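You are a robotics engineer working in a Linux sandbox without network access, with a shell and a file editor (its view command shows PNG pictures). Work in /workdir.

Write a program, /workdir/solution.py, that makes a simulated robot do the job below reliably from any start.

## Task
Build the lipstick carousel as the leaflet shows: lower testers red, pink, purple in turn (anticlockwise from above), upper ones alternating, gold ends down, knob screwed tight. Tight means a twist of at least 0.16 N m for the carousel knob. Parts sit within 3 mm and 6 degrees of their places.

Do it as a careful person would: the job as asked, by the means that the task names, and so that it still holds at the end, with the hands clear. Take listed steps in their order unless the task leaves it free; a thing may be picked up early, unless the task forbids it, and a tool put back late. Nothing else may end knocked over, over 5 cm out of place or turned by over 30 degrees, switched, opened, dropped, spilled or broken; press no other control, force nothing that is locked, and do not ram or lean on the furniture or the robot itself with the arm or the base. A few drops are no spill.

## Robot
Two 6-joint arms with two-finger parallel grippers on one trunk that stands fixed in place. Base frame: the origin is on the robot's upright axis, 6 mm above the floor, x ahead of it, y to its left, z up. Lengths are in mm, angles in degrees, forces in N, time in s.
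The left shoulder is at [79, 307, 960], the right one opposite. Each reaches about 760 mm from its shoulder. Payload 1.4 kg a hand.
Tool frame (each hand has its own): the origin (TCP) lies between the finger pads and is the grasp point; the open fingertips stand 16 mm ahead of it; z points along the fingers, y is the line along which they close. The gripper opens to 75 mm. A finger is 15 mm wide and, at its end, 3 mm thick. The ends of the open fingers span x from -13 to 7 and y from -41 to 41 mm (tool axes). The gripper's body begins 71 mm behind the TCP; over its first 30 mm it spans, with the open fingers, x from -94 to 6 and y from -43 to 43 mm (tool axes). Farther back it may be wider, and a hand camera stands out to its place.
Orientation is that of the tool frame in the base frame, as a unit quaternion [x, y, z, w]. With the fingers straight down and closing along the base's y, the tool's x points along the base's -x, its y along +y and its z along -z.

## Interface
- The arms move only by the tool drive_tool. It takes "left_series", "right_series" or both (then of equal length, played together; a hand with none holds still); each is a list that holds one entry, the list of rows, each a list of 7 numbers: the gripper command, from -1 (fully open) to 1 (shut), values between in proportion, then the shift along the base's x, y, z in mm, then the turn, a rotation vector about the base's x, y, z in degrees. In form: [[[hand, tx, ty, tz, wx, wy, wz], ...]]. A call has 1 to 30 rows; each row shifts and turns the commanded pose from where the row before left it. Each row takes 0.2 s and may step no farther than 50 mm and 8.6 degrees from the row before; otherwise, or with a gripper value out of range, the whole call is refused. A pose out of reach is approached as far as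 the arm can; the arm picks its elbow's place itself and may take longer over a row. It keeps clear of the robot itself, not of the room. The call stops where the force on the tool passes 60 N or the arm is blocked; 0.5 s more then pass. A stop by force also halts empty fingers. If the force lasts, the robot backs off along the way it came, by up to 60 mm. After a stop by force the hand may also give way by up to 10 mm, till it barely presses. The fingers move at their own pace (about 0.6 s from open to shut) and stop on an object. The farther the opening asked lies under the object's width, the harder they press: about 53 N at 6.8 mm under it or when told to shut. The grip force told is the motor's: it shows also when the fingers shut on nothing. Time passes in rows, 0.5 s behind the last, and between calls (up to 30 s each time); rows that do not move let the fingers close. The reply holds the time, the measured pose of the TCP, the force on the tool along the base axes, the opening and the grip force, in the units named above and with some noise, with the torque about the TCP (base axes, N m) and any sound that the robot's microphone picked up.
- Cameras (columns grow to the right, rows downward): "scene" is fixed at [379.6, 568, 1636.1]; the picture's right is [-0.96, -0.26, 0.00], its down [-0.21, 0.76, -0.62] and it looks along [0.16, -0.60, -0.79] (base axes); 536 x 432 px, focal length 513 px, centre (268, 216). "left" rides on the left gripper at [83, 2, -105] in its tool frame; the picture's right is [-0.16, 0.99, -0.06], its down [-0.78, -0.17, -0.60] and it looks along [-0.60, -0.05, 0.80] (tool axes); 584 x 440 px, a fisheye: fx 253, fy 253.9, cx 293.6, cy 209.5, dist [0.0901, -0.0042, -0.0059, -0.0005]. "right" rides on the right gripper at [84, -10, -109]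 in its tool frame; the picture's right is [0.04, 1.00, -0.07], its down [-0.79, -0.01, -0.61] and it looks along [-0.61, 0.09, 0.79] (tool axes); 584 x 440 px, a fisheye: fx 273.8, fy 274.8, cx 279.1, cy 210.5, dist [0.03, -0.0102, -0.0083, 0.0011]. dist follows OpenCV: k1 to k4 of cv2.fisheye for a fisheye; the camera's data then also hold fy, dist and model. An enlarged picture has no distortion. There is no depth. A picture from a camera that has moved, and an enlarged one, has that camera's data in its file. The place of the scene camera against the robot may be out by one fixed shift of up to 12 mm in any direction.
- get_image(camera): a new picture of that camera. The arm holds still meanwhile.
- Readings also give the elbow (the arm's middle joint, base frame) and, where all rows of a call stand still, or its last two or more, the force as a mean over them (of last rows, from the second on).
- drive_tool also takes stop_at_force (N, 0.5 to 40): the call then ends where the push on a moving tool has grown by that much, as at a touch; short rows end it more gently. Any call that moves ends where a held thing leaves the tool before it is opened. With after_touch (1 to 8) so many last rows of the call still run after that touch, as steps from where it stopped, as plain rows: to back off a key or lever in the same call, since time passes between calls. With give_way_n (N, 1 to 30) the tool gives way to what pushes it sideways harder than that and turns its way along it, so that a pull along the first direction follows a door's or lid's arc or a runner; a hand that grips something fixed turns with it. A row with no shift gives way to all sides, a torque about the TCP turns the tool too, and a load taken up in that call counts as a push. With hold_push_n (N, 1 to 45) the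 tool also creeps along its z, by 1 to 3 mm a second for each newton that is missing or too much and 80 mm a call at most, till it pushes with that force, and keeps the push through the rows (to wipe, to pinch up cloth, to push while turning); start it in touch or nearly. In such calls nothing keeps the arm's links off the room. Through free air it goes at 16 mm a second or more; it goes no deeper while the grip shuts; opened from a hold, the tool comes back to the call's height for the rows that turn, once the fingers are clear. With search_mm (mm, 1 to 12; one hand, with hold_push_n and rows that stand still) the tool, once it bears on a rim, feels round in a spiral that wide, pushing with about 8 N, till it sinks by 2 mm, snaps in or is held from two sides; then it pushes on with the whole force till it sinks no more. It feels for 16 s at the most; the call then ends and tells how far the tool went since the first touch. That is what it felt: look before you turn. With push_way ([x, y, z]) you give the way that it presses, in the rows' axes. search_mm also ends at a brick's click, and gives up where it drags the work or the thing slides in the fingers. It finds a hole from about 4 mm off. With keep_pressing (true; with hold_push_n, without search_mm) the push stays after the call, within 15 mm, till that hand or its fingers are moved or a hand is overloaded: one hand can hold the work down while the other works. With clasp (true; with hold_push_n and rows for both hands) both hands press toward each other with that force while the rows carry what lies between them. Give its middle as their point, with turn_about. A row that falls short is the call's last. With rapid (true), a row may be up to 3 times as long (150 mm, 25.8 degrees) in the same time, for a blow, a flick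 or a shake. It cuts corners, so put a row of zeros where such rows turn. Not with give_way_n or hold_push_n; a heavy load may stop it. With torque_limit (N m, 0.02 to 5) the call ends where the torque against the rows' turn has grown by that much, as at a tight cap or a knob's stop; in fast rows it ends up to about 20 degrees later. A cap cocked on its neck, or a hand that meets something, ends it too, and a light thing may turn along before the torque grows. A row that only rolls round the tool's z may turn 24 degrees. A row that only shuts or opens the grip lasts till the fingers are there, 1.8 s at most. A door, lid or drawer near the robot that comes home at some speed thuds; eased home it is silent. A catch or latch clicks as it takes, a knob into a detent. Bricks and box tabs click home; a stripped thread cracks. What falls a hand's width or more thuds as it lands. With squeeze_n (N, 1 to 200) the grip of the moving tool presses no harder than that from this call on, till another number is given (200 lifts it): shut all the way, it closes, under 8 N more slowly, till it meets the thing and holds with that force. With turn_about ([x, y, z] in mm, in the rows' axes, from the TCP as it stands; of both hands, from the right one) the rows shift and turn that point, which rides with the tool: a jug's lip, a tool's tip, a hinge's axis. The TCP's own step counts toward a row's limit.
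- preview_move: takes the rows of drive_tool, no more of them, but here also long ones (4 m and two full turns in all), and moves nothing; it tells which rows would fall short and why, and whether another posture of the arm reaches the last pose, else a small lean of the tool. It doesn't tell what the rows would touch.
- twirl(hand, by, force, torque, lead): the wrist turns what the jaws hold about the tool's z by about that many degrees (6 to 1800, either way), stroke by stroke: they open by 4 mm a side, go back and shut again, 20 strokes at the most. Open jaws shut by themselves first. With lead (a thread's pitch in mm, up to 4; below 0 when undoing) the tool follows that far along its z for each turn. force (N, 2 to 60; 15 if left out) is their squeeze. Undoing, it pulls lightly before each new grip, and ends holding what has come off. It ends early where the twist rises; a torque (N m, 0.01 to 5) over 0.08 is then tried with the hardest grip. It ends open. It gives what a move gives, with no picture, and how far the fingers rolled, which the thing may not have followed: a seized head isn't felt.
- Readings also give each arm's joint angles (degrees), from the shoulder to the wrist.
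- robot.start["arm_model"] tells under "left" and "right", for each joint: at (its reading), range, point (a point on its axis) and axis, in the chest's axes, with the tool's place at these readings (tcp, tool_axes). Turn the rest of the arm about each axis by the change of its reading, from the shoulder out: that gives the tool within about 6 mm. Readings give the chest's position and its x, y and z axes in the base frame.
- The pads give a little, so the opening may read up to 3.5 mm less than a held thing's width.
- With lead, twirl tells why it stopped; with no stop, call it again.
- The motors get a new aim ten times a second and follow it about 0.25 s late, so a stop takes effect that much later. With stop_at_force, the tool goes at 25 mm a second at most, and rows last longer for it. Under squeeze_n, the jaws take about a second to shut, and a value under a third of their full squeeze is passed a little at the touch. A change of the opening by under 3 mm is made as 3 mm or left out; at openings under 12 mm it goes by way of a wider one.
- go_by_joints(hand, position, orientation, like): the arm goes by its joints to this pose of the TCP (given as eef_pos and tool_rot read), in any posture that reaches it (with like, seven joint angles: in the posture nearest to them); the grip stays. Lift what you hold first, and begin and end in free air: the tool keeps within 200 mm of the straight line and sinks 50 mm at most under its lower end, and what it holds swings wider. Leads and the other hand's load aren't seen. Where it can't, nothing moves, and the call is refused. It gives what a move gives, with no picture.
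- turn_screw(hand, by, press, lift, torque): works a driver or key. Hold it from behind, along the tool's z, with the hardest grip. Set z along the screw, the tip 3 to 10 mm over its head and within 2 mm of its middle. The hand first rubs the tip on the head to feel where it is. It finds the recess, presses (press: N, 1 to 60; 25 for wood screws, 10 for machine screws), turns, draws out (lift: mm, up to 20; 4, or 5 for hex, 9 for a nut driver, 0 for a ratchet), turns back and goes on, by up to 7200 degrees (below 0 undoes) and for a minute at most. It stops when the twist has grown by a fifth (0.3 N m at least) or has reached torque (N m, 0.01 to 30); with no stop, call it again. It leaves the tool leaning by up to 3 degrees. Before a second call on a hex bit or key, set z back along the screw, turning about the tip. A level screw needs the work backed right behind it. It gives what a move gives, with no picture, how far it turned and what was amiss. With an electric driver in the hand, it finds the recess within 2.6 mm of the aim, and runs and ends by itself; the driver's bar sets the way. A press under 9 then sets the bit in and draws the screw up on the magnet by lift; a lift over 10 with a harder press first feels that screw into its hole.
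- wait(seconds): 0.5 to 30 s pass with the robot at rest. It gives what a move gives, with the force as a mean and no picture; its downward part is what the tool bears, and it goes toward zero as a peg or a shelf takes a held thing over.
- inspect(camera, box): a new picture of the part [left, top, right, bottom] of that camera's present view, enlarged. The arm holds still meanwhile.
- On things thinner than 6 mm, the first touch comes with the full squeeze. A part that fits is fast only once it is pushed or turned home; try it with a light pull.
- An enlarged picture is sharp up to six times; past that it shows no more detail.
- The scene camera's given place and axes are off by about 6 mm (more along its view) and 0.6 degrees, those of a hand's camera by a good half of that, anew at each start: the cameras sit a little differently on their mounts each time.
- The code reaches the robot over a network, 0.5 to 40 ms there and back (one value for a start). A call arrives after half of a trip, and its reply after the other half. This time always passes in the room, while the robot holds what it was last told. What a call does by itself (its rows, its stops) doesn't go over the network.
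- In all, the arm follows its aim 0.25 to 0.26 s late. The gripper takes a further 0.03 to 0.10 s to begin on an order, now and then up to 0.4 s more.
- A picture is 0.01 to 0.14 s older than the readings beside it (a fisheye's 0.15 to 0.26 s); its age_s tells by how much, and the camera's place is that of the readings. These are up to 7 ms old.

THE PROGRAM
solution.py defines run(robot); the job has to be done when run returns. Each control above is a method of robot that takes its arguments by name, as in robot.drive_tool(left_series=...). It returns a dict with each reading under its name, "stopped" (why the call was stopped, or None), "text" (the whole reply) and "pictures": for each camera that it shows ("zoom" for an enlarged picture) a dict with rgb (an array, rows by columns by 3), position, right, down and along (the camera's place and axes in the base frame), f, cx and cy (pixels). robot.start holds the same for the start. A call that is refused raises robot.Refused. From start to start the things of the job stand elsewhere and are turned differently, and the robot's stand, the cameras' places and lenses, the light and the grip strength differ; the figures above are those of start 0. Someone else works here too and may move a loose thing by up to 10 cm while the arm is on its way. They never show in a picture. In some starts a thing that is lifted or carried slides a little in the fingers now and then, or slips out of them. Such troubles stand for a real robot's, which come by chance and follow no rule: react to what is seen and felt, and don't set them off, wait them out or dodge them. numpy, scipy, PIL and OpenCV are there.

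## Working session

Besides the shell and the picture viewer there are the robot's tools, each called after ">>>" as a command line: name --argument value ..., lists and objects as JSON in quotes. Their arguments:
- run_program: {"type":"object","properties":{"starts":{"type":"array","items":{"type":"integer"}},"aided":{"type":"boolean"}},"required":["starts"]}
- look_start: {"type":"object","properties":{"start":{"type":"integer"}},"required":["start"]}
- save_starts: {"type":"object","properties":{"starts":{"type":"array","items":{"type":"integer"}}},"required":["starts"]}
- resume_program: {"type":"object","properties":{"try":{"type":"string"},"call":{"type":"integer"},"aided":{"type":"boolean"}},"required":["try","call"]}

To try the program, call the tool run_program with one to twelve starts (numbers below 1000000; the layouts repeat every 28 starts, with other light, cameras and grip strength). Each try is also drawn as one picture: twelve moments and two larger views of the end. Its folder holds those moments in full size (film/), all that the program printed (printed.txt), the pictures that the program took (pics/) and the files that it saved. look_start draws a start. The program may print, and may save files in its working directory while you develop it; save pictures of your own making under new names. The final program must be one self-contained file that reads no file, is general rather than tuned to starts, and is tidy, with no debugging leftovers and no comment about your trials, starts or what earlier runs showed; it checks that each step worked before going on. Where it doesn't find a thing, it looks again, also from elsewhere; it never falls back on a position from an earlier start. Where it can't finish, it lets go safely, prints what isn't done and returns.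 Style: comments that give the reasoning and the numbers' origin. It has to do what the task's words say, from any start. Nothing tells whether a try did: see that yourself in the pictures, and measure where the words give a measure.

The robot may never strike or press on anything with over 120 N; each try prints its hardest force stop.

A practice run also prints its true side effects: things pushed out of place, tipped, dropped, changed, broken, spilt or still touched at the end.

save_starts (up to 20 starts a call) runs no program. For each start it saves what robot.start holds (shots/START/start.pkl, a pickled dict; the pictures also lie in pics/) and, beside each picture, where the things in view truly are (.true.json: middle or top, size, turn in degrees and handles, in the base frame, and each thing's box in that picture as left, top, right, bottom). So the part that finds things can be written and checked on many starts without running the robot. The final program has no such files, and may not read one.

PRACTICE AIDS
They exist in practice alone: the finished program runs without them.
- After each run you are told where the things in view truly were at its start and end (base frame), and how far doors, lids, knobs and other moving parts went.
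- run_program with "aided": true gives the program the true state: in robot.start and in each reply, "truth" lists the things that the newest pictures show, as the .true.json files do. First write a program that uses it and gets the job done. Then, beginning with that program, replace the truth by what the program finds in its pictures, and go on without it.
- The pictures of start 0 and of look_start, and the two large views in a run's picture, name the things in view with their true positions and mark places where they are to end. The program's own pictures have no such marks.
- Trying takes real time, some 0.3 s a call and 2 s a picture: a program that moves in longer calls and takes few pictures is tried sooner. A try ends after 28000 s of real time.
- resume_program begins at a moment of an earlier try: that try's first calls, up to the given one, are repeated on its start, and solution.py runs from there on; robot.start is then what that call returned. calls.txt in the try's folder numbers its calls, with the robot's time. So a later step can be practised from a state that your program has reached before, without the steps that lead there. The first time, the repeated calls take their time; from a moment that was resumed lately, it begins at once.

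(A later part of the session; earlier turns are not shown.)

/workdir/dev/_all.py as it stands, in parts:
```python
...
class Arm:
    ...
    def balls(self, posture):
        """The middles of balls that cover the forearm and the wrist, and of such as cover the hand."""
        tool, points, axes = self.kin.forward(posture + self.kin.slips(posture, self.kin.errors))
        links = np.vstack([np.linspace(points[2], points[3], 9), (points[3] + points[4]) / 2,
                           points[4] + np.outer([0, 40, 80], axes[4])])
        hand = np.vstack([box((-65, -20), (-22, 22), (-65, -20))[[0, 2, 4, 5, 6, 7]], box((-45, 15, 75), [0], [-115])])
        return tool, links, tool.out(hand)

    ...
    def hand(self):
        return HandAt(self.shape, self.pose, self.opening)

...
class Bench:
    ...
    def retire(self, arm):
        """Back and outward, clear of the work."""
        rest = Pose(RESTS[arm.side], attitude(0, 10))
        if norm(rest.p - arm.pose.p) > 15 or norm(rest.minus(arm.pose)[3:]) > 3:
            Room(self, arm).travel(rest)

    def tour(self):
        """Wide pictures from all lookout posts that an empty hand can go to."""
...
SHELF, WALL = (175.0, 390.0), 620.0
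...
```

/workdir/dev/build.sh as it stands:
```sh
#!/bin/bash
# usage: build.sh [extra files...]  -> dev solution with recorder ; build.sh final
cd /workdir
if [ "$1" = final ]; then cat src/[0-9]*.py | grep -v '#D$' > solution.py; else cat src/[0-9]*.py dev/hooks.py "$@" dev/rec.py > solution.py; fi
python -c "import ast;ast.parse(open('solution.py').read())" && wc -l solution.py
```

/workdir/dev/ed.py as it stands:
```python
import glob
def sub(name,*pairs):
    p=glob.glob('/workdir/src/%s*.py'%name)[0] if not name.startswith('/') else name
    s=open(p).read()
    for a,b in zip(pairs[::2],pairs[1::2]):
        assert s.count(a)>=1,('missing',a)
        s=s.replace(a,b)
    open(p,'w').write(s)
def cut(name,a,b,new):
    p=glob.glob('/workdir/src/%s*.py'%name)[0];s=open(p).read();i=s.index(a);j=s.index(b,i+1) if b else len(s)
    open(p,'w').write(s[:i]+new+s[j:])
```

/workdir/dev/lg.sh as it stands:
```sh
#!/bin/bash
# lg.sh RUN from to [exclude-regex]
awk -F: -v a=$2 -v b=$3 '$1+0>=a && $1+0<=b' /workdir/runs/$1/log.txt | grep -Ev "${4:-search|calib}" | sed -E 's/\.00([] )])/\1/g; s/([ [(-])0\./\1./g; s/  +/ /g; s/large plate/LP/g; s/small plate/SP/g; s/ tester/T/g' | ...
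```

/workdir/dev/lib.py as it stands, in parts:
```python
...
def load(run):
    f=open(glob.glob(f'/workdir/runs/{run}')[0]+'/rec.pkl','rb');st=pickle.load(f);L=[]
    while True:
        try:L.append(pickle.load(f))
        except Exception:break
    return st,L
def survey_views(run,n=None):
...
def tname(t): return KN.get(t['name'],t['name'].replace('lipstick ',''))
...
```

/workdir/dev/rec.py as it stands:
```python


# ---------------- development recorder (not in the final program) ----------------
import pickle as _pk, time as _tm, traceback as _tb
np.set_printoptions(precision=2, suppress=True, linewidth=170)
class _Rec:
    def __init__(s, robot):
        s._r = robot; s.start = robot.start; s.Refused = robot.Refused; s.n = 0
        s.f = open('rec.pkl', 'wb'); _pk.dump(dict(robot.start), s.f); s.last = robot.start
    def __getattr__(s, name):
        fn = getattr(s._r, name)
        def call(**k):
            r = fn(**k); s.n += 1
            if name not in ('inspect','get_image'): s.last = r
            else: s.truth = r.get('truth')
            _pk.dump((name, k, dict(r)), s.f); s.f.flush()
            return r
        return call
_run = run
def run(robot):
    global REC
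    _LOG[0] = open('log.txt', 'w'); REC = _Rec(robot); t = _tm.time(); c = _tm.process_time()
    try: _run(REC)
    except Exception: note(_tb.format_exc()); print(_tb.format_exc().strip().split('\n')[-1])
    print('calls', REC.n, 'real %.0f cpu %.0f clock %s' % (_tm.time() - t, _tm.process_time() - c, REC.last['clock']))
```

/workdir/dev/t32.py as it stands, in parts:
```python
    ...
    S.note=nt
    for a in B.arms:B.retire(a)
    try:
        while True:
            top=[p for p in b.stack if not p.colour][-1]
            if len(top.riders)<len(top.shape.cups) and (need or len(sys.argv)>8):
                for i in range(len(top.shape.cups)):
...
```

```bash
cd /workdir && ls runs | tr '\n' ' '; ls -la runs/014_start30 | head -8; ls -la runs/*/rec.pkl | awk '{print $5,$9}' | tr '\n' ';'; cat runs/023_start56/log.txt | cut -c1-150; grep -n "SHELF" src/*.py
```

```text
002_start1 004_start4 005_start4 006_start4 006_start9 007_start4 008_start28 008_start29 008_start30 008_start33 008_start37 008_start44 008_start52 008_start54 009_start28 009_start29 010_start28 010_start37 011_start28 012_start28 012_start30 012_start32 013_start28 013_start30 014_start28 014_start30 014_start31 014_start34 015_start30 016_start30 017_start30 018_start30 019_start30 020_start30 021_start30 022_start56 022_start58 022_start61 022_start72 023_start56 023_start58 023_start61 023_start72 total 20404
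drwxr-xr-x  2 agent agent   12288 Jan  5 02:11 .
drwxr-xr-x 45 agent agent    4096 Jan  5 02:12 ..
-rw-r--r--  1 agent agent   10423 Jan  1  1970 calls.txt
-rw-r--r--  1 agent agent   70832 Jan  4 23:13 d_0042_0_ring.jpg
-rw-r--r--  1 agent agent   71309 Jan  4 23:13 d_0044_0_ring.jpg
-rw-r--r--  1 agent agent   71331 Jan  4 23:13 d_0046_0_ring.jpg
-rw-r--r--  1 agent agent   98362 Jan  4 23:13 d_0051_0_ring_foot.jpg
21022356 runs/008_start28/rec.pkl;21022416 runs/008_start29/rec.pkl;21022426 runs/008_start30/rec.pkl;21022405 runs/008_start33/rec.pkl;21022443 runs/008_start37/rec.pkl;21022436 runs/008_start44/rec.pkl;20805471 runs/008_start52/rec.pkl;20805690 runs/008_start54/rec.pkl;2656479 runs/009_start28/rec.pkl;2446658 runs/009_start29/rec.pkl;35247773 runs/012_start32/rec.pkl;2716695 runs/013_start28/rec.pkl;2716556 runs/013_start30/rec.pkl;31135314 runs/014_start28/rec.pkl;11335884 runs/015_start30/rec.pkl;25733452 runs/016_start30/rec.pkl;2120962 runs/018_start30/rec.pkl;102586 runs/019_start30/rec.pkl;256087 runs/020_start30/rec.pkl;67296 runs/021_start30/rec.pkl;2959918 runs/022_start56/rec.pkl;22210747 runs/022_start58/rec.pkl;22211207 runs/022_start61/rec.pkl;9133992 runs/023_start56/rec.pkl;9134146 runs/023_start58/rec.pkl;9133775 runs/023_start61/rec.pkl;16019469 runs/023_start72/rec.pkl;1:   move left 8 <[ 339.5  310.  1030.3] h0.1 t9.8> miss [0.08 -0.11 0.20 -0.31 0.11 -0.09] F [-0.10 0.10 -0.70] op 75.00
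2:   move right 10 <[ 240.2 -470.1 1000.9] h-0.2 t10.0> miss [-0.14 0.09 0.11 -0.01 -0.24 -0.30] F [0.70 -0.50 0.30] op 75.00
4:   move left 6 <[ 350.6  280.  1040.7] h-24.8 t15.3> miss [-0.00 0.15 -0.02 0.21 -0.06 -0.15] F [0.70 0.80 -0.90] op 75.00
6:   move left 7 <[ 399.7  150.9 1029.1] h-30.0 t14.8> miss [0.01 0.04 -0.27 0.05 -0.19 0.10] F [1.60 -1.00 0.70] op 75.00
8:   move left 7 <[ 400.4   89.2 1028.2] h-0.1 t21.8> miss [-0.03 -0.25 -0.03 0.11 0.08 0.03] F [-1.30 0.50 -0.20] op 75.00
10:   move left 7 <[ 450.2  129.5 1031.1] h-14.8 t40.0> miss [-0.08 -0.09 0.35 -0.25 -0.14 -0.29] F [1.10 -0.20 1.10] op 75.00
12:   move left 10 <[ 449.6  240.3 1027.5] h19.9 t21.8> miss [0.08 0.09 -0.68 0.44 0.15 0.14] F [-0.70 -0.10 -0.50] op 75.00
14:   move left 10 <[449.9 400.  998.2] h-9.9 t19.8> miss [-0.03 -0.08 -0.28 0.22 -0.13 -0.13] F [-1.40 0.40 -0.40] op 75.00
15: AGAIN the left arm has no clear way
15: AGAIN the left arm has no clear way
15: AGAIN the left arm has no clear way
src/70_plan.py:9:SHELF, WALL = (175.0, 390.0), 620.0
src/70_plan.py:42:                         np.maximum(balls[:, 0] - SHELF[0], SHELF[1] - balls[:, 1]).min(), WALL - balls[:, 1].max(),
```

```bash
cd /workdir && python - <<'P'
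import sys;sys.path.insert(0,'dev')
from ed import *
sub('70','SHELF, WALL = (175.0, 390.0), 620.0','SHELF, WALL = (175.0, 350.0), 620.0',
'np.maximum(balls[:, 0] - SHELF[0], SHELF[1] - balls[:, 1]).min()','np.maximum(hand[:, 0] - SHELF[0], SHELF[1] - hand[:, 1]).min()')
sub('/workdir/dev/rec.py',"_pk.dump((name, k, dict(r)), s.f); s.f.flush()","_pk.dump((name, k, dict(r)), s.f); s.f.flush()\n            if s.f.tell() > 35e6: s.f = open('rec_%04d.pkl' % s.n, 'wb')")
sub('/workdir/dev/lib.py','''    f=open(glob.glob(f'/workdir/runs/{run}')[0]+'/rec.pkl','rb');st=pickle.load(f);L=[]
    while True:
        try:L.append(pickle.load(f))
        except Exception:break
    return st,L''','''    L=[]
    for n in sorted(glob.glob(glob.glob(f'/workdir/runs/{run}')[0]+'/rec*.pkl')):
        f=open(n,'rb')
        while True:
            try:L.append(pickle.load(f))
            except Exception:break
    return L[0],L[1:]''')
sub('/workdir/dev/t32.py',"    for a in B.arms:B.retire(a)\n    try:\n","    try:\n        for a in B.arms:B.retire(a)\n        Arm.look=lambda *a:0;n=len(B.tour())\n        if n<18:o.append('views %d'%n)\n")
P
cd dev; (timeout 550 python t32.py 1 $(seq 0 13) > /tmp/o1 2>&1 & timeout 550 python t32.py 1 $(seq 14 27) > /tmp/o2 2>&1; wait; grep -hE 'FAIL|views|Error' /tmp/o1 /tmp/o2|cut -c1-150); cd ..; dev/build.sh; df -h /workdir | tail -1
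```

```text
2403 solution.py
/dev/vda        252G  2.1G   80G   3% /
```

>>> run_program --starts '[56,58,61,72]' --aided true

```text
start 56: the program ran to its end; ended at 1015 s after 716 calls; force stops 0; side effects: none; picture: runs/024_start56/film.png
truly, at the start (base frame, mm): carousel foot middle [533.0, -36.0, 845.0], turned -87.0 degrees; thrust ring middle [674.0, -44.0, 739.0], turned -90.0 degrees; thrust ring middle [703.0, 241.0, 739.0], turned -109.0 degrees; large carousel plate middle [478.0, 149.0, 753.0], turned -77.0 degrees; spacer tube middle [457.0, 265.0, 760.0], turned -95.0 degrees; small carousel plate middle [627.0, 168.0, 753.0], turned -82.0 degrees; sign drum middle [635.0, -180.0, 758.0], turned -122.0 degrees; red lipstick tester middle [410.0, -289.0, 774.0], turned 86.0 degrees; pink lipstick tester middle [466.0, -258.0, 774.0], turned -71.0 degrees; purple lipstick tester middle [441.0, -164.0, 774.0], turned 49.0 degrees; red lipstick tester middle [487.0, -175.0, 774.0], turned -133.0 degrees; pink lipstick tester middle [431.0, -205.0, 774.0], turned -39.0 degrees; purple lipstick tester middle [445.0, -342.0, 774.0], turned -148.0 degrees; orange lipstick tester middle [476.0, -217.0, 774.0], turned -49.0 degrees; brown lipstick tester middle [420.0, -247.0, 774.0], turned 110.0 degrees; orange lipstick tester middle [399.0, -330.0, 774.0], turned 44.0 degrees
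truly, at the end (base frame, mm): carousel foot middle [533.0, -36.0, 845.0], turned -91.0 degrees; thrust ring middle [533.0, -36.0, 757.0], turned -92.0 degrees; thrust ring middle [533.0, -36.0, 854.0], turned -143.0 degrees; large carousel plate middle [533.0, -37.0, 780.0], turned 129.0 degrees; spacer tube middle [532.0, -36.0, 824.0], turned -123.0 degrees; small carousel plate middle [533.0, -36.0, 877.0], turned 110.0 degrees; sign drum middle [532.0, -36.0, 919.0], turned -107.0 degrees; red lipstick tester middle [500.0, 5.0, 802.0], turned -4.0 degrees; pink lipstick tester middle [480.0, -45.0, 802.0], turned -49.0 degrees; purple lipstick tester middle [513.0, -86.0, 802.0], turned 136.0 degrees; red lipstick tester middle [566.0, -79.0, 802.0], turned 23.0 degrees; pink lipstick tester middle [586.0, -29.0, 802.0], turned 134.0 degrees; purple lipstick tester middle [553.0, 13.0, 802.0], turned 95.0 degrees; orange lipstick tester middle [495.0, -18.0, 898.0], turned -28.0 degrees; brown lipstick tester middle [552.0, 2.0, 898.0], turned -18.0 degrees; orange lipstick tester middle [572.0, -55.0, 898.0], turned -149.0 degrees
calls 716 real 1880 cpu 116 clock 1015.0

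start 58: the program ran to its end; ended at 1001 s after 741 calls; force stops 0; side effects: lc stick9 on the floor; picture: runs/024_start58/film.png
truly, at the start (base frame, mm): carousel foot middle [503.0, 19.0, 848.0], turned -93.0 degrees; thrust ring middle [667.0, 116.0, 751.0], turned -97.0 degrees; thrust ring middle [613.0, 353.0, 751.0], turned -111.0 degrees; large carousel plate middle [468.0, 250.0, 764.0], turned -94.0 degrees; spacer tube middle [528.0, 338.0, 770.0], turned -60.0 degrees; small carousel plate middle [620.0, 257.0, 764.0], turned -70.0 degrees; sign drum middle [636.0, -178.0, 768.0], turned -78.0 degrees; red lipstick tester middle [446.0, -219.0, 783.0], turned -154.0 degrees; pink lipstick tester middle [493.0, -186.0, 783.0], turned 86.0 degrees; purple lipstick tester middle [461.0, -103.0, 783.0], turned 140.0 degrees; red lipstick tester middle [504.0, -108.0, 783.0], turned -50.0 degrees; pink lipstick tester middle [456.0, -141.0, 783.0], turned -81.0 degrees; purple lipstick tester middle [483.0, -263.0, 783.0], turned 169.0 degrees; orange lipstick tester middle [499.0, -147.0, 783.0], turned 123.0 degrees; brown lipstick tester middle [451.0, -180.0, 783.0], turned 27.0 degrees; orange lipstick tester middle [440.0, -257.0, 783.0], turned 31.0 degrees
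truly, at the end (base frame, mm): carousel foot middle [500.0, 19.0, 848.0], turned -98.0 degrees; thrust ring middle [500.0, 19.0, 768.0], turned 55.0 degrees; large carousel plate middle [500.0, 20.0, 789.0], turned 99.0 degrees; spacer tube middle [500.0, 19.0, 828.0], turned -79.0 degrees; small carousel plate middle [500.0, 19.0, 877.0], turned 120.0 degrees; sign drum middle [500.0, 18.0, 915.0], turned -36.0 degrees; red lipstick tester middle [492.0, 67.0, 808.0], turned 74.0 degrees; pink lipstick tester middle [451.0, 44.0, 814.0], turned 87.0 degrees; purple lipstick tester middle [507.0, -72.0, 756.0], turned -88.0 degrees; red lipstick tester middle [508.0, -28.0, 808.0], turned 43.0 degrees; pink lipstick tester middle [545.0, 2.0, 808.0], turned 88.0 degrees; purple lipstick tester middle [538.0, 50.0, 808.0], turned 69.0 degrees; orange lipstick tester middle [468.0, 201.0, 756.0], turned 179.0 degrees; brown lipstick tester middle [510.0, 57.0, 896.0], turned -94.0 degrees; orange lipstick tester middle [533.0, 19.0, 902.0], turned -161.0 degrees; brown lipstick tester middle [164.0, -61.0, 16.0], turned 123.0 degrees
Trouble: the ring sticks on the post.
calls 741 real 1760 cpu 135 clock 1001.1

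start 61: the program did not end by itself; ended at 767 s after 580 calls; force stops 0; side effects: none; picture: runs/024_start61/film.png
truly, at the start (base frame, mm): carousel foot middle [571.0, -84.0, 851.0], turned -95.0 degrees; thrust ring middle [722.0, -33.0, 740.0], turned -85.0 degrees; thrust ring middle [624.0, 302.0, 740.0], turned -124.0 degrees; large carousel plate middle [639.0, 171.0, 754.0], turned -107.0 degrees; spacer tube middle [495.0, 301.0, 762.0], turned -138.0 degrees; small carousel plate middle [468.0, 151.0, 754.0], turned -102.0 degrees; sign drum middle [730.0, -111.0, 760.0], turned -74.0 degrees; red lipstick tester middle [465.0, -344.0, 776.0], turned -57.0 degrees; pink lipstick tester middle [492.0, -283.0, 776.0], turned -147.0 degrees; purple lipstick tester middle [412.0, -221.0, 776.0], turned -168.0 degrees; red lipstick tester middle [457.0, -202.0, 776.0], turned -125.0 degrees; pink lipstick tester middle [430.0, -262.0, 776.0], turned -106.0 degrees; purple lipstick tester middle [528.0, -365.0, 776.0], turned -79.0 degrees; orange lipstick tester middle [475.0, -242.0, 776.0], turned 16.0 degrees; brown lipstick tester middle [448.0, -303.0, 776.0], turned -41.0 degrees; orange lipstick tester middle [483.0, -385.0, 776.0], turned 65.0 degrees
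truly, at the end (base frame, mm): carousel foot middle [571.0, -84.0, 851.0], turned -95.0 degrees; thrust ring middle [571.0, -84.0, 759.0], turned 108.0 degrees; thrust ring middle [571.0, -85.0, 860.0], turned -106.0 degrees; large carousel plate middle [571.0, -85.0, 783.0], turned 110.0 degrees; spacer tube middle [571.0, -85.0, 828.0], turned -142.0 degrees; small carousel plate middle [571.0, -85.0, 884.0], turned 104.0 degrees; sign drum middle [571.0, -84.0, 927.0], turned -90.0 degrees; red lipstick tester middle [554.0, -33.0, 805.0], turned -168.0 degrees; pink lipstick tester middle [517.0, -75.0, 805.0], turned -123.0 degrees; purple lipstick tester middle [608.0, -43.0, 805.0], turned 75.0 degrees; red lipstick tester middle [589.0, -136.0, 805.0], turned -37.0 degrees; pink lipstick tester middle [626.0, -95.0, 805.0], turned 77.0 degrees; purple lipstick tester middle [534.0, -126.0, 805.0], turned 8.0 degrees; orange lipstick tester middle [609.0, -109.0, 906.0], turned -178.0 degrees; brown lipstick tester middle [595.0, -47.0, 906.0], turned -155.0 degrees; orange lipstick tester middle [533.0, -62.0, 906.0], turned 104.0 degrees
Trouble: the knob is not seen where it should be.
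Trouble: the knob is not seen where it should be.

start 72: the program ran to its end; ended at 1071 s after 763 calls; force stops 0; side effects: none; picture: runs/024_start72/film.png
truly, at the start (base frame, mm): carousel foot middle [581.0, -19.0, 844.0], turned -68.0 degrees; thrust ring middle [608.0, 96.0, 736.0], turned -64.0 degrees; thrust ring middle [661.0, 366.0, 736.0], turned -115.0 degrees; large carousel plate middle [629.0, 215.0, 750.0], turned -84.0 degrees; spacer tube middle [506.0, 350.0, 757.0], turned -87.0 degrees; small carousel plate middle [478.0, 154.0, 750.0], turned -102.0 degrees; sign drum middle [747.0, -30.0, 755.0], turned -143.0 degrees; red lipstick tester middle [504.0, -295.0, 772.0], turned -28.0 degrees; pink lipstick tester middle [550.0, -250.0, 772.0], turned -152.0 degrees; purple lipstick tester middle [500.0, -165.0, 772.0], turned -130.0 degrees; red lipstick tester middle [547.0, -163.0, 772.0], turned 26.0 degrees; pink lipstick tester middle [501.0, -208.0, 772.0], turned -89.0 degrees; purple lipstick tester middle [552.0, -337.0, 772.0], turned -45.0 degrees; orange lipstick tester middle [549.0, -207.0, 772.0], turned -134.0 degrees; brown lipstick tester middle [502.0, -251.0, 772.0], turned -48.0 degrees; orange lipstick tester middle [505.0, -338.0, 772.0], turned 110.0 degrees
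truly, at the end (base frame, mm): carousel foot middle [579.0, -21.0, 844.0], turned -71.0 degrees; thrust ring middle [579.0, -20.0, 853.0], turned -154.0 degrees; large carousel plate middle [580.0, -21.0, 778.0], turned -141.0 degrees; spacer tube middle [579.0, -21.0, 822.0], turned -128.0 degrees; small carousel plate middle [580.0, -21.0, 876.0], turned 113.0 degrees; sign drum middle [579.0, -20.0, 918.0], turned 155.0 degrees; red lipstick tester middle [530.0, -1.0, 800.0], turned -63.0 degrees; pink lipstick tester middle [538.0, -54.0, 800.0], turned -133.0 degrees; purple lipstick tester middle [572.0, 32.0, 800.0], turned 111.0 degrees; red lipstick tester middle [630.0, -41.0, 800.0], turned -175.0 degrees; pink lipstick tester middle [622.0, 12.0, 800.0], turned 162.0 degrees; purple lipstick tester middle [587.0, -74.0, 800.0], turned 59.0 degrees; orange lipstick tester middle [539.0, -5.0, 898.0], turned -116.0 degrees; brown lipstick tester middle [597.0, 19.0, 898.0], turned -168.0 degrees; orange lipstick tester middle [620.0, -38.0, 898.0], turned -53.0 degrees; brown lipstick tester middle [563.0, -61.0, 898.0], turned 83.0 degrees
Trouble: the drum is not seen where it should be.
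calls 763 real 1804 cpu 113 clock 1071.5
```

```bash
cd /workdir; for s in 56 72; do grep -E "STROKE|pull|pressed|TROUBLE|STOP|overview|drag|set down" runs/024_start$s/log.txt | cut -c1-170; done; tail -5 runs/024_start61/printed.txt; tail -3 runs/024_start61/calls.txt
```

```text
42: overview change 0.02 0.59
565:  pull 1.15 [1.20 0.50 -3.50]
576: STROKE 9.91 0.00 False [-4.30 -3.00 0.60] [0.19 -0.16 0.06] 
581: STROKE 9.57 0.00 False [-3.20 -4.50 -0.70] [0.14 -0.10 0.06] 
588: STROKE 8.64 0.00 False [-0.90 0.90 0.40] [0.09 0.00 -0.04] 
593: STROKE 8.22 0.00 False [2.10 3.40 3.10] [0.07 0.13 -0.03] 
598: STROKE 8.41 0.00 False [-2.80 -2.50 -1.10] [0.08 -0.03 0.07] 
603: STROKE 8.00 0.00 False [1.70 2.00 1.40] [0.19 -0.02 -0.02] 
608: STROKE 7.65 0.00 False [-4.70 -4.30 -0.50] [0.19 -0.09 -0.02] 
613: STROKE 7.27 0.00 False [2.30 2.10 3.90] [0.03 0.08 0.03] 
618: STROKE 6.44 0.00 False [-2.10 -0.30 0.60] [0.05 -0.04 0.05] 
623: STROKE 6.52 0.00 False [-2.50 -2.40 -0.20] [-0.03 0.00 0.01] 
628: STROKE 6.18 0.00 False [-4.50 -4.30 0.60] [0.15 -0.12 0.07] 
633: STROKE 5.35 0.00 False [-1.80 -1.60 0.30] [-0.04 -0.06 0.03] 
638: STROKE 5.40 0.00 False [-3.80 -4.70 -0.40] [0.10 -0.15 0.03] 
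643: STROKE 5.05 0.00 False [-1.00 -0.30 1.70] [0.03 0.03 -0.02] 
648: STROKE 4.67 0.00 False [-1.30 -2.20 -0.30] [0.09 -0.07 0.02] 
653: STROKE 4.27 0.00 False [-1.10 -1.90 0.80] [0.05 0.01 0.01] 
658: STROKE 3.42 0.00 False [-1.90 -0.80 0.20] [0.02 -0.04 0.01] 
663: STROKE 3.50 0.00 False [2.20 2.80 2.80] [0.04 0.12 0.03] 
672: STROKE 2.68 0.00 False [-1.60 -3.00 -0.50] [0.04 0.00 0.03] 
678:  pressed [-0.60 -0.10 19.10] 0.03
679: STROKE 2.64 20.00 False [0.70 1.10 0.10] [-0.17 0.23 -0.03] 
685:  pressed [-1.00 -0.10 19.50] -0.03
686: STROKE 1.96 20.00 False [0.30 0.30 -0.30] [-0.02 0.00 -0.02] 
692:  pressed [-1.20 -0.10 19.00] 0.09
693: STROKE 1.78 20.00 False [0.30 0.30 -0.90] [0.13 0.03 0.03] 
699: STOP right stopped in row 7 (right hand): the torque grew by the amount asked; the commanded pose is now the measured one <[528.3 -42.  964.7] h45.1 t50.4> [1.10 0.1
700: STROKE 1.52 20.00 True [1.60 0.20 0.90] [0.13 -0.06 0.10] 
712: STOP right stopped in row 3 (right hand): the torque grew by the amount asked; the commanded pose is now the measured one <[528.5 -43.5 962.6] h58.5 t50.4> [-1.30 1.
713: STROKE 1.89 20.00 True [-1.30 -0.90 0.50] [0.07 -0.10 0.16] 
42: overview change 0.02 0.34
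89: set down drum <[ 645.  -224.2  787.9] h-40.2 t47.5>
94: TROUBLE the drum is not seen where it should be
137: overview change 0.03 0.35
604:  pull 2.16 [-0.30 -1.00 -5.80]
613: STROKE 8.20 0.00 False [0.40 0.00 0.00] [-0.07 0.01 -0.01] 
618: STROKE 7.86 0.00 False [-1.10 0.10 1.00] [-0.16 0.13 0.01] 
623: STROKE 7.44 0.00 False [-0.60 -0.30 -0.50] [-0.01 0.03 0.05] 
636: STROKE 7.09 0.00 False [0.30 -0.50 1.50] [-0.18 0.08 0.07] 
641: STROKE 6.85 0.00 False [0.20 0.20 1.30] [-0.02 0.08 0.02] 
646: STROKE 6.50 0.00 False [-0.80 -1.50 0.40] [-0.04 -0.02 0.04] 
651: STROKE 6.12 0.00 False [-1.50 -1.80 -0.30] [0.02 -0.01 0.01] 
656: STROKE 5.78 0.00 False [0.70 -0.60 0.50] [-0.15 0.05 0.06] 
663: STROKE 5.43 0.00 False [-1.10 -1.00 0.00] [0.02 -0.03 0.04] 
670: STROKE 5.09 0.00 False [-0.60 -0.60 0.00] [-0.06 0.01 0.04] 
675: STROKE 4.77 0.00 False [-1.50 -1.10 0.60] [0.01 -0.08 0.01] 
680: STROKE 4.43 0.00 False [-3.00 -2.70 -1.50] [0.17 -0.08 0.04] 
687: STROKE 4.21 0.00 False [0.90 1.50 0.60] [-0.01 -0.03 0.01] 
692: STROKE 3.57 0.00 False [-0.30 -0.20 0.80] [-0.14 0.04 -0.02] 
699: STROKE 3.26 0.00 False [0.70 0.60 0.50] [-0.13 0.06 0.04] 
708: STROKE 3.12 0.00 False [-1.30 -1.20 -0.10] [-0.10 -0.04 0.03] 
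716:  pressed [1.50 1.00 19.90] 0.05
717: STROKE 2.50 20.00 False [3.70 2.00 -1.10] [-0.13 0.00 -0.02] 
723:  pressed [-0.30 1.10 18.70] 0.01
724: STROKE 2.29 20.00 False [4.40 3.00 -0.50] [-0.10 0.04 -0.02] 
732:  pressed [-2.00 0.50 20.80] 0.10
733: STROKE 2.35 20.00 False [1.00 0.50 -3.00] [0.00 -0.02 0.04] 
739:  pressed [-1.30 -0.90 20.20] 0.12
740: STROKE 2.24 20.00 False [-0.50 0.40 0.00] [0.03 -0.03 0.04] 
746: STOP right stopped in row 6 (right hand): the torque grew by the amount asked; the commanded pose is now the measured one <[571.1 -27.1 961.9] h43.8 t56.9> [-2.60 0.
747: STROKE 1.96 20.00 True [-2.60 -2.30 1.20] [0.12 -0.21 0.02] 
759: STOP right stopped in row 2 (right hand): the torque grew by the amount asked; the commanded pose is now the measured one <[574.8 -27.2 960.3] h57.1 t56.1> [-1.90 0.
760: STROKE 1.61 20.00 True [-0.90 -2.50 1.00] [0.10 -0.02 0.18] 
Trouble: the knob is not seen where it should be.
Trouble: the knob is not seen where it should be.
578 764.4 s drive_tool
579 766.5 s drive_tool
580 766.5 s inspect
```

View /workdir/runs/024_start58/film.png

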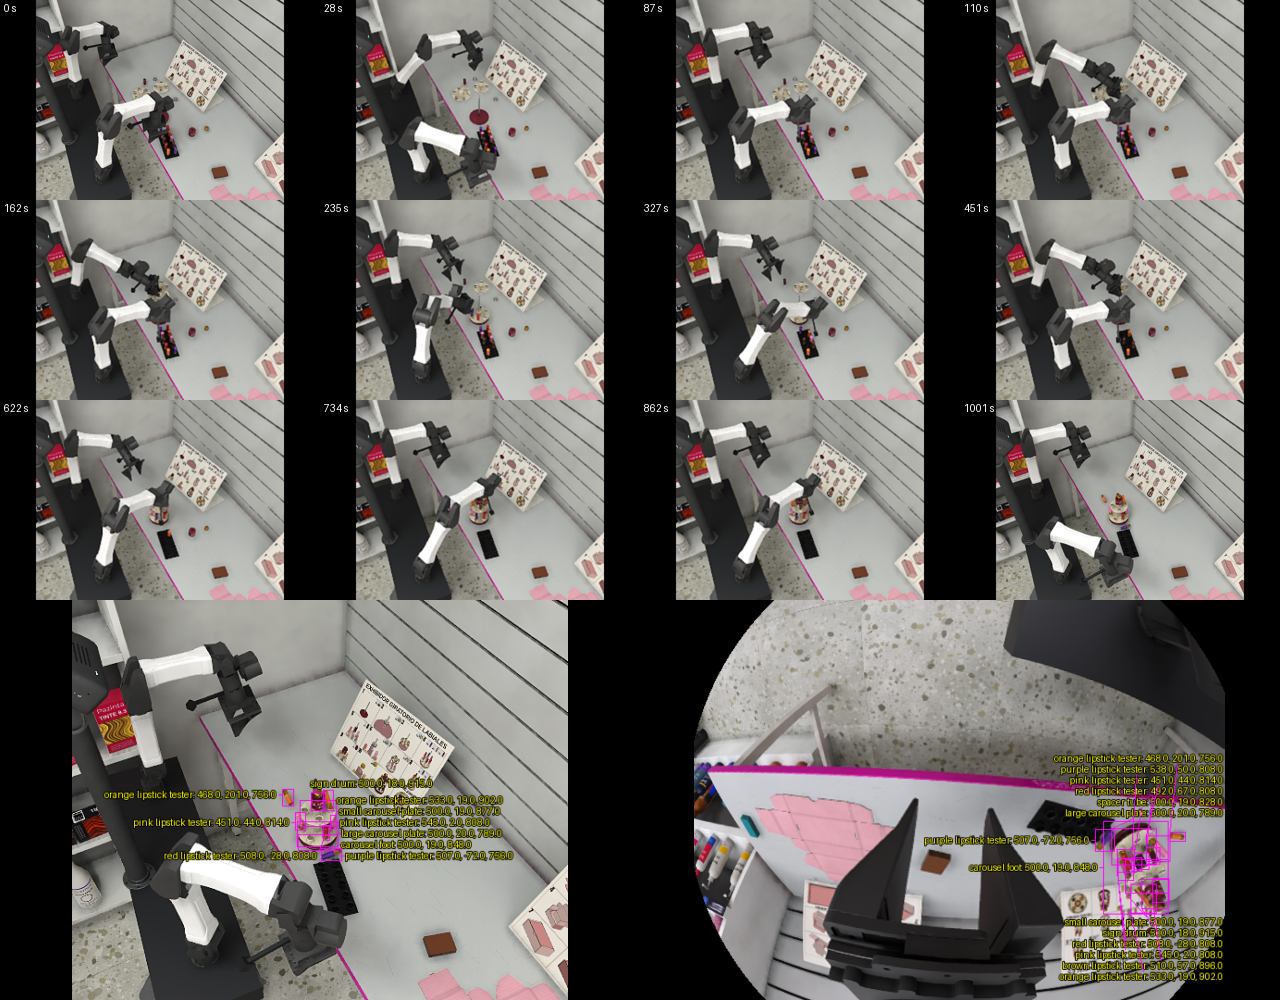

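```bash
cd /workdir && grep -E "STROKE|pull|pressed|TROUBLE|STOP|overview|drag|set down" runs/024_start58/log.txt | cut -c1-150 | tail -22; W=160 dev/lg.sh 024_start58 705 745 'find|meas'
```

```text
627: STROKE 7.96 0.00 False [0.30 -0.30 0.50] [-0.08 0.05 0.00] 
632: STROKE 7.53 0.00 False [-2.80 -3.20 0.50] [-0.03 -0.03 0.03] 
637: STROKE 6.76 0.00 False [0.40 -1.00 -0.60] [-0.04 -0.03 -0.01] 
642: STROKE 6.82 0.00 False [0.50 0.60 0.70] [-0.05 0.07 0.01] 
647: STROKE 6.42 0.00 False [-0.20 0.30 0.40] [-0.11 0.03 0.01] 
652: STROKE 6.00 0.00 False [-0.30 -1.10 -0.50] [0.03 0.02 0.02] 
659: STROKE 5.70 0.00 False [-0.20 -1.30 0.30] [0.01 0.04 0.00] 
664: STROKE 5.29 0.00 False [-1.10 0.30 -0.50] [0.05 -0.06 -0.03] 
669: STROKE 4.93 0.00 False [0.40 -0.50 0.00] [-0.04 0.02 0.03] 
678: STROKE 4.54 0.00 False [-0.90 0.30 0.60] [0.02 -0.06 -0.01] 
683: STROKE 4.18 0.00 False [-1.90 -3.40 -0.10] [0.09 -0.01 0.06] 
688: STROKE 3.82 0.00 False [-1.60 -2.00 -0.10] [0.10 -0.13 0.04] 
693: STROKE 3.42 0.00 False [-0.30 -1.00 0.60] [-0.06 0.02 -0.01] 
698: STROKE 3.08 0.00 False [-0.90 -1.40 1.40] [0.02 0.00 0.01] 
706:  pressed [1.60 -0.10 18.40] 0.07
707: STROKE 2.61 20.00 False [-0.80 -0.20 0.30] [-0.01 0.02 -0.05] 
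713:  pressed [0.10 0.20 17.80] 0.01
714: STROKE 2.48 20.00 False [-1.80 -0.80 -1.20] [0.00 -0.02 0.00] 
720: STOP right stopped in row 21 (right hand): the torque grew by the amount asked; the commanded pose is now the measured one <[496.7  18.4 956.9] h
721: STROKE 2.29 20.00 True [1.90 1.10 2.10] [-0.18 0.09 -0.03] 
737: STOP right stopped in row 3 (right hand): the torque grew by the amount asked; the commanded pose is now the measured one <[495.4  14.5 955.9] h6
738: STROKE 1.99 20.00 True [-3.50 -3.30 2.70] [0.17 -0.14 -0.03] 
705: move right 7 <[494.6 8.5 947.2] h65.9 t48.9> miss [-.22 6.93 5.40 16.06 5.41 -.07] F [.30 .50 19.10] op 26.70
706: move right 20 <[488.1 18. 946.5] h7.5 t48.4> miss [.11 7.19 5.08 16.96 -3.44 .37] F [1.60 -.10 18.40] op 26.70
706: pressed [1.60 -.10 18.40] .07
707: move right 7 <[493.9 18. 958.7] h6.1 t50.3> miss [.20 -.23 .54 -.75 .17 -.05] F [-.80 -.20 .30] op 26.70
707: STROKE 2.61 20 False [-.80 -.20 .30] [-.01 .02 -.05] 
709: move right 9 <[499.5 13.7 959.2] h66.0 t50.7> miss [.01 -.22 .42 -.19 .29 .07] F [-1 -1 -.10] op 41.60
710: grip miss [-1.70 -.77 -1.31]
711: gripped 26.80 27.47
712: move right 7 <[496. 10.3 947.5] h65.8 t48.9> miss [-.10 7.06 5.28 16.44 5.25 0] F [-.10 .60 18.60] op 26.80
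713: move right 20 <[491.2 18.2 946.7] h6.8 t48.3> miss [-.07 6.90 5.65 16.14 -4.10 -.17] F [.10 .20 17.80] op 26.80
713: pressed [.10 .20 17.80] .01
714: move right 7 <[497.1 17.5 958.8] h6.0 t50.4> miss [.12 -.06 .07 -.08 .19 .02] F [-1.80 -.80 -1.20] op 26.80
714: STROKE 2.48 20 False [-1.80 -.80 -1.20] [0 -.02 0] 
716: move right 9 <[499.4 12.5 957.7] h65.5 t50.7> miss [-.10 .07 -.21 .33 -.21 -.23] F [-.60 -1.30 .20] op 41.90
717: grip miss [-.70 -.28 .01]
718: gripped 26.90 27.47
719: move right 7 <[495.7 9.4 946.5] h65.8 t48.7> miss [-.18 7.10 5.36 16.24 5.22 .11] F [-.10 1.30 19.20] op 26.90
721: move right 1 <[495.5 18.9 956.9] h9.3 t50.2> miss [-.07 -.13 .16 -.13 .43 .05] F [1.90 1.10 2.10] op 26.90
721: STROKE 2.29 20 True [1.90 1.10 2.10] [-.18 .09 -.03] 
723: move right 9 <[495.4 10.5 946.6] h66.3 t48.6> miss [-.63 -.40 -.87 -.41 -1.38 1.45] F [.50 -.20 .40] op 41.90
724: grip miss [4.66 -1.76 11.29]
725: move right 5 <[495.1 11.8 950.3] h66.8 t49.2> miss [-.39 -.39 -.22 -1.02 -.40 .40] F [.50 0 -.50] op 41.90
726: grip miss [4.10 -1.50 8.05]
727: move right 4 <[495.6 15.5 953.8] h67.6 t50.1> miss [-.19 -.41 .08 -.60 .05 .40] F [1 .50 .40] op 41.90
728: grip miss [-.28 -2.80 4.16]
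729: move right 2 <[496.1 16.2 955. ] h67.5 t50.2> miss [-.20 -.29 -.13 .11 .34 .11] F [1.10 -.10 -1] op 41.90
730: grip miss [-.70 -3.09 2.68]
731: move right 2 <[496.6 16. 954.9] h67.2 t49.8> miss [-.23 -.30 .08 -.30 .14 .09] F [.20 0 -.20] op 41.90
732: grip miss [.33 -2.29 2.93]
733: move right 2 <[496.9 16.4 956.4] h67.1 t49.8> miss [-.11 -.13 .08 -.36 .28 .10] F [.60 .40 -.30] op 41.90
734: grip miss [-1.74 -1.71 1.87]
735: gripped 26.80 27.47
736: move right 7 <[493.7 13.6 945.1] h66.6 t48.1> miss [-.12 7.07 5.39 17.17 4.27 -.04] F [1.40 .60 20.10] op 26.80
738: move right 1 <[496.4 16.3 955.8] h64.3 t49.3> miss [-.06 -.30 .61 -1.18 .34 .33] F [-3.50 -3.30 2.70] op 26.80
738: STROKE 1.99 20 True [-3.50 -3.30 2.70] [.17 -.14 -.03] 
740: move right 4 <[476.4 -13.3 970.6] h65.2 t47.3> miss [-.08 -1.15 .18 -1.26 .58 .49] F [0 .30 -.50] op 41.90
741: move right 28 <[ 238.1 -469.3 997.9] h0.3 t9.8> miss [.31 .05 -.51 -.02 .26 .59] F [.80 .70 -.60] op 41.90
```

```bash
cd /workdir && grep -E "STROKE|pull|pressed|TROUBLE|STOP|overview|drag|set down|again|stack" runs/024_start61/log.txt | cut -c1-150 | tail -22; tail -5 runs/024_start61/log.txt | cut -c1-200; ls runs/024_start61 | grep lost; free -m; cat runs/024_start61/printed.txt
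```

```text
42: overview change 0.03 0.10
42: drag ring 4.14 (left <[712.5 -26.5 755.7] h-83.0 t39.7> [-71.43 36.01 0.00])
526: TROUBLE the knob is not seen where it should be
569: overview change 0.04 0.10
569: stack 0.28 [92.28 -495.15 0.47 0.00 -0.00 31.87]
569: again knob 0.72 [771.19 -297.99 735.45]
573: drag knob 5.45 (right <[ 765.4 -296.   770. ] h90.2 t0.0> [-55.00 -0.15 0.00])
580: TROUBLE the knob is not seen where it should be
577:   move right 4 <[ 767.2 -298.3  770.2] h90.3 t-0.2> miss [-0.15 -0.13 0.21 -0.02 -0.19 0.01] F [-1.90 -0.10 0.00] op 0.00
578:   move right 16 <[ 702.7 -302.2  751.1] h90.4 t-0.2> miss [0.21 -0.26 -0.04 0.41 0.01 0.41] F [0.50 0.70 0.50] op 0.00
579:   move right 7 <[ 710.1 -301.9  786.3] h90.0 t0.1> miss [0.19 -0.17 -0.28 -0.01 0.11 -0.01] F [-0.70 -1.20 0.10] op 0.00
580:    find knob 0.35 0.33 0.68 0.41
580: TROUBLE the knob is not seen where it should be
d_0526_0_lost_knob.jpg
d_0580_0_lost_knob.jpg
               total        used        free      shared  buff/cache   available
Mem:            3983         330        3682          13         189        3653
Swap:              0           0           0
Trouble: the knob is not seen where it should be.
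Trouble: the knob is not seen where it should be.
```

```bash
cd /workdir && ls -la --time-style=full-iso runs/024_start61 | grep -E "ck_|rec|log" | tail -8; du -sh runs/024*; df -h /workdir /tmp | tail -2; dmesg 2>/dev/null | tail -3; cd dev; python - <<'P'
from lib import *
st,L=load('024_start58')
for i,(n,k,r) in enumerate(L,1):
    if i>=714:
        T=r.get('truth') or []
        print(i,n,r.get('clock'),[(tname(t)[:3],t['centre'][2],t['tilt']) for t in T if 'tester' in t['name'] or 'foot' in t['name']], [l for l in r['text'].split('\n') if 'sound' in l.lower() or 'heard' in l.lower()], r.get('right_eef_pos'))
print(L[719][2]['text'])
P
```

```text
-rw-r--r--  1 agent agent  35627117 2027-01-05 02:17:38.528189360 +0000 rec.pkl
-rw-r--r--  1 agent agent  35074536 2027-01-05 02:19:35.372194288 +0000 rec_0072.pkl
-rw-r--r--  1 agent agent  35083218 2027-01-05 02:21:25.008198912 +0000 rec_0148.pkl
-rw-r--r--  1 agent agent  35074277 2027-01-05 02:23:28.732204131 +0000 rec_0227.pkl
-rw-r--r--  1 agent agent  35066456 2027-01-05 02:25:37.088209545 +0000 rec_0303.pkl
-rw-r--r--  1 agent agent  35079560 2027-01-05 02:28:21.992216500 +0000 rec_0377.pkl
-rw-r--r--  1 agent agent  35768129 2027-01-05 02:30:41.760222395 +0000 rec_0455.pkl
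-rw-r--r--  1 agent agent  22372127 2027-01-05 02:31:47.380225163 +0000 rec_0531.pkl
11G	runs/024_start56
12G	runs/024_start58
12G	runs/024_start61
11G	runs/024_start72
/dev/vda        252G   46G   36G  57% /
/dev/vda        252G   46G   36G  57% /
714 drive_tool 961.1 [('foo', 848.0, 0), ('red', 808.0, 0), ('pin', 808.0, 0), ('pur', 808.0, 0), ('red', 808.0, 0), ('pin', 808.0, 0), ('pur', 808.0, 0), ('ora', 896.0, 0), ('bro', 896.0, 0), ('ora', 896.0, 0)] [] [493.1, 25.5, 972.1]
715 drive_tool 962.0 [('foo', 848.0, 0), ('red', 808.0, 0), ('pin', 808.0, 0), ('pur', 808.0, 0), ('red', 808.0, 0), ('pin', 808.0, 0), ('pur', 808.0, 0), ('ora', 896.0, 0), ('bro', 896.0, 0), ('ora', 896.0, 0)] [] [492.7, 25.9, 972.3]
716 drive_tool 964.6 [('foo', 848.0, 0), ('red', 808.0, 0), ('pin', 808.0, 0), ('pur', 808.0, 0), ('red', 808.0, 0), ('pin', 808.0, 0), ('pur', 808.0, 0), ('ora', 896.0, 0), ('bro', 896.0, 0), ('ora', 896.0, 0)] [] [496.4, 17.6, 973.8]
717 inspect None [('foo', 848.0, 0), ('red', 808.0, 0), ('pin', 808.0, 0), ('pur', 808.0, 0), ('red', 808.0, 0), ('pin', 808.0, 0), ('pur', 808.0, 0), ('ora', 896.0, 0), ('bro', 896.0, 0), ('ora', 896.0, 0)] [] None
718 drive_tool 966.0 [('foo', 848.0, 0), ('red', 808.0, 0), ('pin', 808.0, 0), ('pur', 808.0, 0), ('red', 808.0, 0), ('pin', 808.0, 0), ('pur', 808.0, 0), ('ora', 896.0, 0), ('bro', 896.0, 0), ('ora', 896.0, 0)] [] [496.6, 17.6, 973.6]
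719 drive_tool 968.1 [('foo', 848.0, 0), ('red', 808.0, 0), ('pin', 808.0, 0), ('pur', 808.0, 0), ('red', 808.0, 0), ('pin', 808.0, 0), ('pur', 808.0, 0), ('ora', 896.0, 0), ('bro', 896.0, 0), ('ora', 896.0, 0)] [] [492.0, 16.2, 961.9]
720 drive_tool 972.9 [('foo', 848.0, 0), ('red', 808.0, 0), ('pin', 808.0, 0), ('pur', 808.0, 0), ('red', 808.0, 0), ('pin', 808.0, 0), ('pur', 808.0, 0), ('ora', 896.0, 0), ('bro', 896.0, 0), ('ora', 896.0, 0)] [] [491.2, 28.2, 970.5]
721 drive_tool 973.9 [('foo', 848.0, 0), ('red', 808.0, 0), ('pin', 808.0, 0), ('pur', 808.0, 0), ('red', 808.0, 0), ('pin', 808.0, 0), ('pur', 808.0, 0), ('ora', 896.0, 0), ('bro', 896.0, 0), ('ora', 896.0, 0)] [] [491.5, 26.8, 970.8]
722 drive_tool 974.8 [('foo', 848.0, 0), ('red', 808.0, 0), ('pin', 808.0, 0), ('pur', 808.0, 0), ('red', 808.0, 0), ('pin', 808.0, 0), ('pur', 808.0, 0), ('ora', 896.0, 0), ('bro', 896.0, 0), ('ora', 896.0, 0)] [] [487.1, 25.0, 964.1]
723 drive_tool 977.5 [('foo', 848.0, 0), ('red', 808.0, 0), ('pin', 808.0, 0), ('pur', 808.0, 0), ('red', 808.0, 0), ('pin', 808.0, 0), ('pur', 808.0, 0), ('ora', 896.0, 0), ('bro', 896.0, 0), ('ora', 896.0, 0)] [] [492.6, 16.1, 962.3]
724 inspect None [('foo', 848.0, 0), ('red', 808.0, 0), ('pin', 808.0, 0), ('pur', 808.0, 0), ('red', 808.0, 0), ('pin', 808.0, 0), ('pur', 808.0, 0), ('ora', 896.0, 0), ('bro', 896.0, 0), ('ora', 896.0, 0)] [] None
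725 drive_tool 979.6 [('foo', 848.0, 0), ('red', 808.0, 1), ('pin', 814.0, 18), ('pur', 756.0, 90), ('red', 808.0, 0), ('pin', 808.0, 0), ('pur', 808.0, 0), ('ora', 756.0, 90), ('bro', 896.0, 0), ('ora', 902.0, 23)] ['heard: thud, thud, thud, thud'] [490.8, 19.3, 966.1]
726 inspect None [('foo', 848.0, 0), ('red', 808.0, 1), ('pin', 814.0, 18), ('pur', 756.0, 90), ('red', 808.0, 0), ('pin', 808.0, 0), ('pur', 808.0, 0), ('ora', 756.0, 90), ('bro', 896.0, 0), ('ora', 902.0, 23)] [] None
727 drive_tool 981.7 [('foo', 848.0, 0), ('red', 808.0, 0), ('pin', 814.0, 18), ('pur', 756.0, 90), ('red', 808.0, 0), ('pin', 808.0, 0), ('pur', 808.0, 0), ('ora', 756.0, 90), ('bro', 896.0, 0), ('ora', 902.0, 23)] [] [491.0, 22.8, 969.9]
728 inspect None [('foo', 848.0, 0), ('red', 808.0, 0), ('pin', 814.0, 18), ('pur', 756.0, 90), ('red', 808.0, 0), ('pin', 808.0, 0), ('pur', 808.0, 0), ('ora', 756.0, 90), ('bro', 896.0, 0), ('ora', 902.0, 23)] [] None
729 drive_tool 983.4 [('foo', 848.0, 0), ('red', 808.0, 0), ('pin', 814.0, 18), ('pur', 756.0, 90), ('red', 808.0, 0), ('pin', 808.0, 0), ('pur', 808.0, 0), ('ora', 756.0, 90), ('bro', 896.0, 0), ('ora', 902.0, 23)] [] [491.7, 23.7, 971.2]
730 inspect None [('foo', 848.0, 0), ('red', 808.0, 0), ('pin', 814.0, 18), ('pur', 756.0, 90), ('red', 808.0, 0), ('pin', 808.0, 0), ('pur', 808.0, 0), ('ora', 756.0, 90), ('bro', 896.0, 0), ('ora', 902.0, 23)] [] None
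731 drive_tool 984.9 [('foo', 848.0, 0), ('red', 808.0, 0), ('pin', 814.0, 18), ('pur', 756.0, 90), ('red', 808.0, 0), ('pin', 808.0, 0), ('pur', 808.0, 0), ('ora', 756.0, 90), ('bro', 896.0, 0), ('ora', 902.0, 23)] [] [492.1, 23.6, 971.1]
732 inspect None [('foo', 848.0, 0), ('red', 808.0, 0), ('pin', 814.0, 18), ('pur', 756.0, 90), ('red', 808.0, 0), ('pin', 808.0, 0), ('pur', 808.0, 0), ('ora', 756.0, 90), ('bro', 896.0, 0), ('ora', 902.0, 23)] [] None
733 drive_tool 986.6 [('foo', 848.0, 0), ('red', 808.0, 0), ('pin', 814.0, 18), ('pur', 756.0, 90), ('red', 808.0, 0), ('pin', 808.0, 0), ('pur', 808.0, 0), ('ora', 756.0, 90), ('bro', 896.0, 0), ('ora', 902.0, 23)] [] [492.4, 24.0, 972.7]
734 inspect None [('foo', 848.0, 0), ('red', 808.0, 0), ('pin', 814.0, 18), ('pur', 756.0, 90), ('red', 808.0, 0), ('pin', 808.0, 0), ('pur', 808.0, 0), ('ora', 756.0, 90), ('bro', 896.0, 0), ('ora', 902.0, 23)] [] None
735 drive_tool 987.9 [('foo', 848.0, 0), ('red', 808.0, 0), ('pin', 814.0, 18), ('pur', 756.0, 90), ('red', 808.0, 0), ('pin', 808.0, 0), ('pur', 808.0, 0), ('ora', 756.0, 90), ('bro', 896.0, 0), ('ora', 902.0, 23)] [] [494.1, 23.4, 973.3]
736 drive_tool 990.0 [('foo', 848.0, 0), ('red', 808.0, 0), ('pin', 814.0, 18), ('pur', 756.0, 90), ('red', 808.0, 0), ('pin', 808.0, 0), ('pur', 808.0, 0), ('ora', 756.0, 90), ('bro', 896.0, 0), ('ora', 902.0, 23)] [] [489.5, 21.6, 960.8]
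737 drive_tool 991.2 [('foo', 848.0, 0), ('red', 808.0, 0), ('pin', 814.0, 18), ('pur', 756.0, 90), ('red', 808.0, 0), ('pin', 808.0, 0), ('pur', 808.0, 0), ('ora', 756.0, 90), ('bro', 896.0, 0), ('ora', 902.0, 23)] [] [490.8, 22.3, 972.4]
738 drive_tool 992.2 [('foo', 848.0, 0), ('red', 808.0, 0), ('pin', 814.0, 18), ('pur', 756.0, 90), ('red', 808.0, 0), ('pin', 808.0, 0), ('pur', 808.0, 0), ('ora', 756.0, 90), ('bro', 896.0, 0), ('ora', 902.0, 23)] [] [493.4, 22.2, 972.1]
739 drive_tool 993.1 [('foo', 848.0, 0), ('red', 808.0, 0), ('pin', 814.0, 18), ('pur', 756.0, 90), ('red', 808.0, 0), ('pin', 808.0, 0), ('pur', 808.0, 0), ('ora', 756.0, 90), ('bro', 896.0, 0), ('ora', 902.0, 23)] [] [493.5, 22.6, 968.0]
740 drive_tool 994.6 [('foo', 848.0, 0), ('red', 808.0, 0), ('pin', 814.0, 18), ('pur', 756.0, 90), ('red', 808.0, 0), ('pin', 808.0, 0), ('pur', 808.0, 0), ('ora', 756.0, 90), ('bro', 896.0, 0), ('ora', 902.0, 23)] [] [473.6, -7.6, 986.0]
741 drive_tool 1001.1 [('foo', 848.0, 0), ('red', 808.0, 0), ('pin', 814.0, 18), ('pur', 756.0, 90), ('red', 808.0, 0), ('pin', 808.0, 0), ('pur', 808.0, 0), ('ora', 756.0, 90), ('bro', 896.0, 0), ('ora', 902.0, 23)] [] [234.3, -481.9, 1003.5]
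clock: 972.9
left_eef_pos: [340.1, 312.6, 1032.8]
left_tool_rot: [0.01, 0.994, 0.002, 0.111]
left_ft_force: [0.7, -0.2, -0.2]
left_torque: [-0.02, 0.03, 0.0]
left_opening: 74.8
left_grasp_force: 0.1
left_joint angles: [-2.3, 0.9, 0.0, 90.8, 75.7, 89.6, -3.4]
left_elbow: [84.1, 301.0, 1224.0]
right_eef_pos: [491.2, 28.2, 970.5]
right_tool_rot: [-0.06, 0.894, 0.057, 0.441]
right_ft_force: [-0.3, 0.1, 4.4]
right_torque: [0.07, 0.2, 0.04]
right_opening: 26.9
right_grasp_force: 57.1
right_joint angles: [43.0, 27.8, 0.0, 84.7, 19.2, 114.8, 24.0]
right_elbow: [164.9, -201.9, 1193.0]
right joints allow a turn about the tool's z of: [90.0, -140.0]
chest position: [-0.0, 0.2, 959.9]
chest axes: [[1.0, 0.0, 0.0001], [0.0, 1.0, 0.0], [-0.0001, 0.0, 1.0]]
stopped in row 21 (right hand): the torque grew by the amount asked; the commanded pose is now the measured one
```

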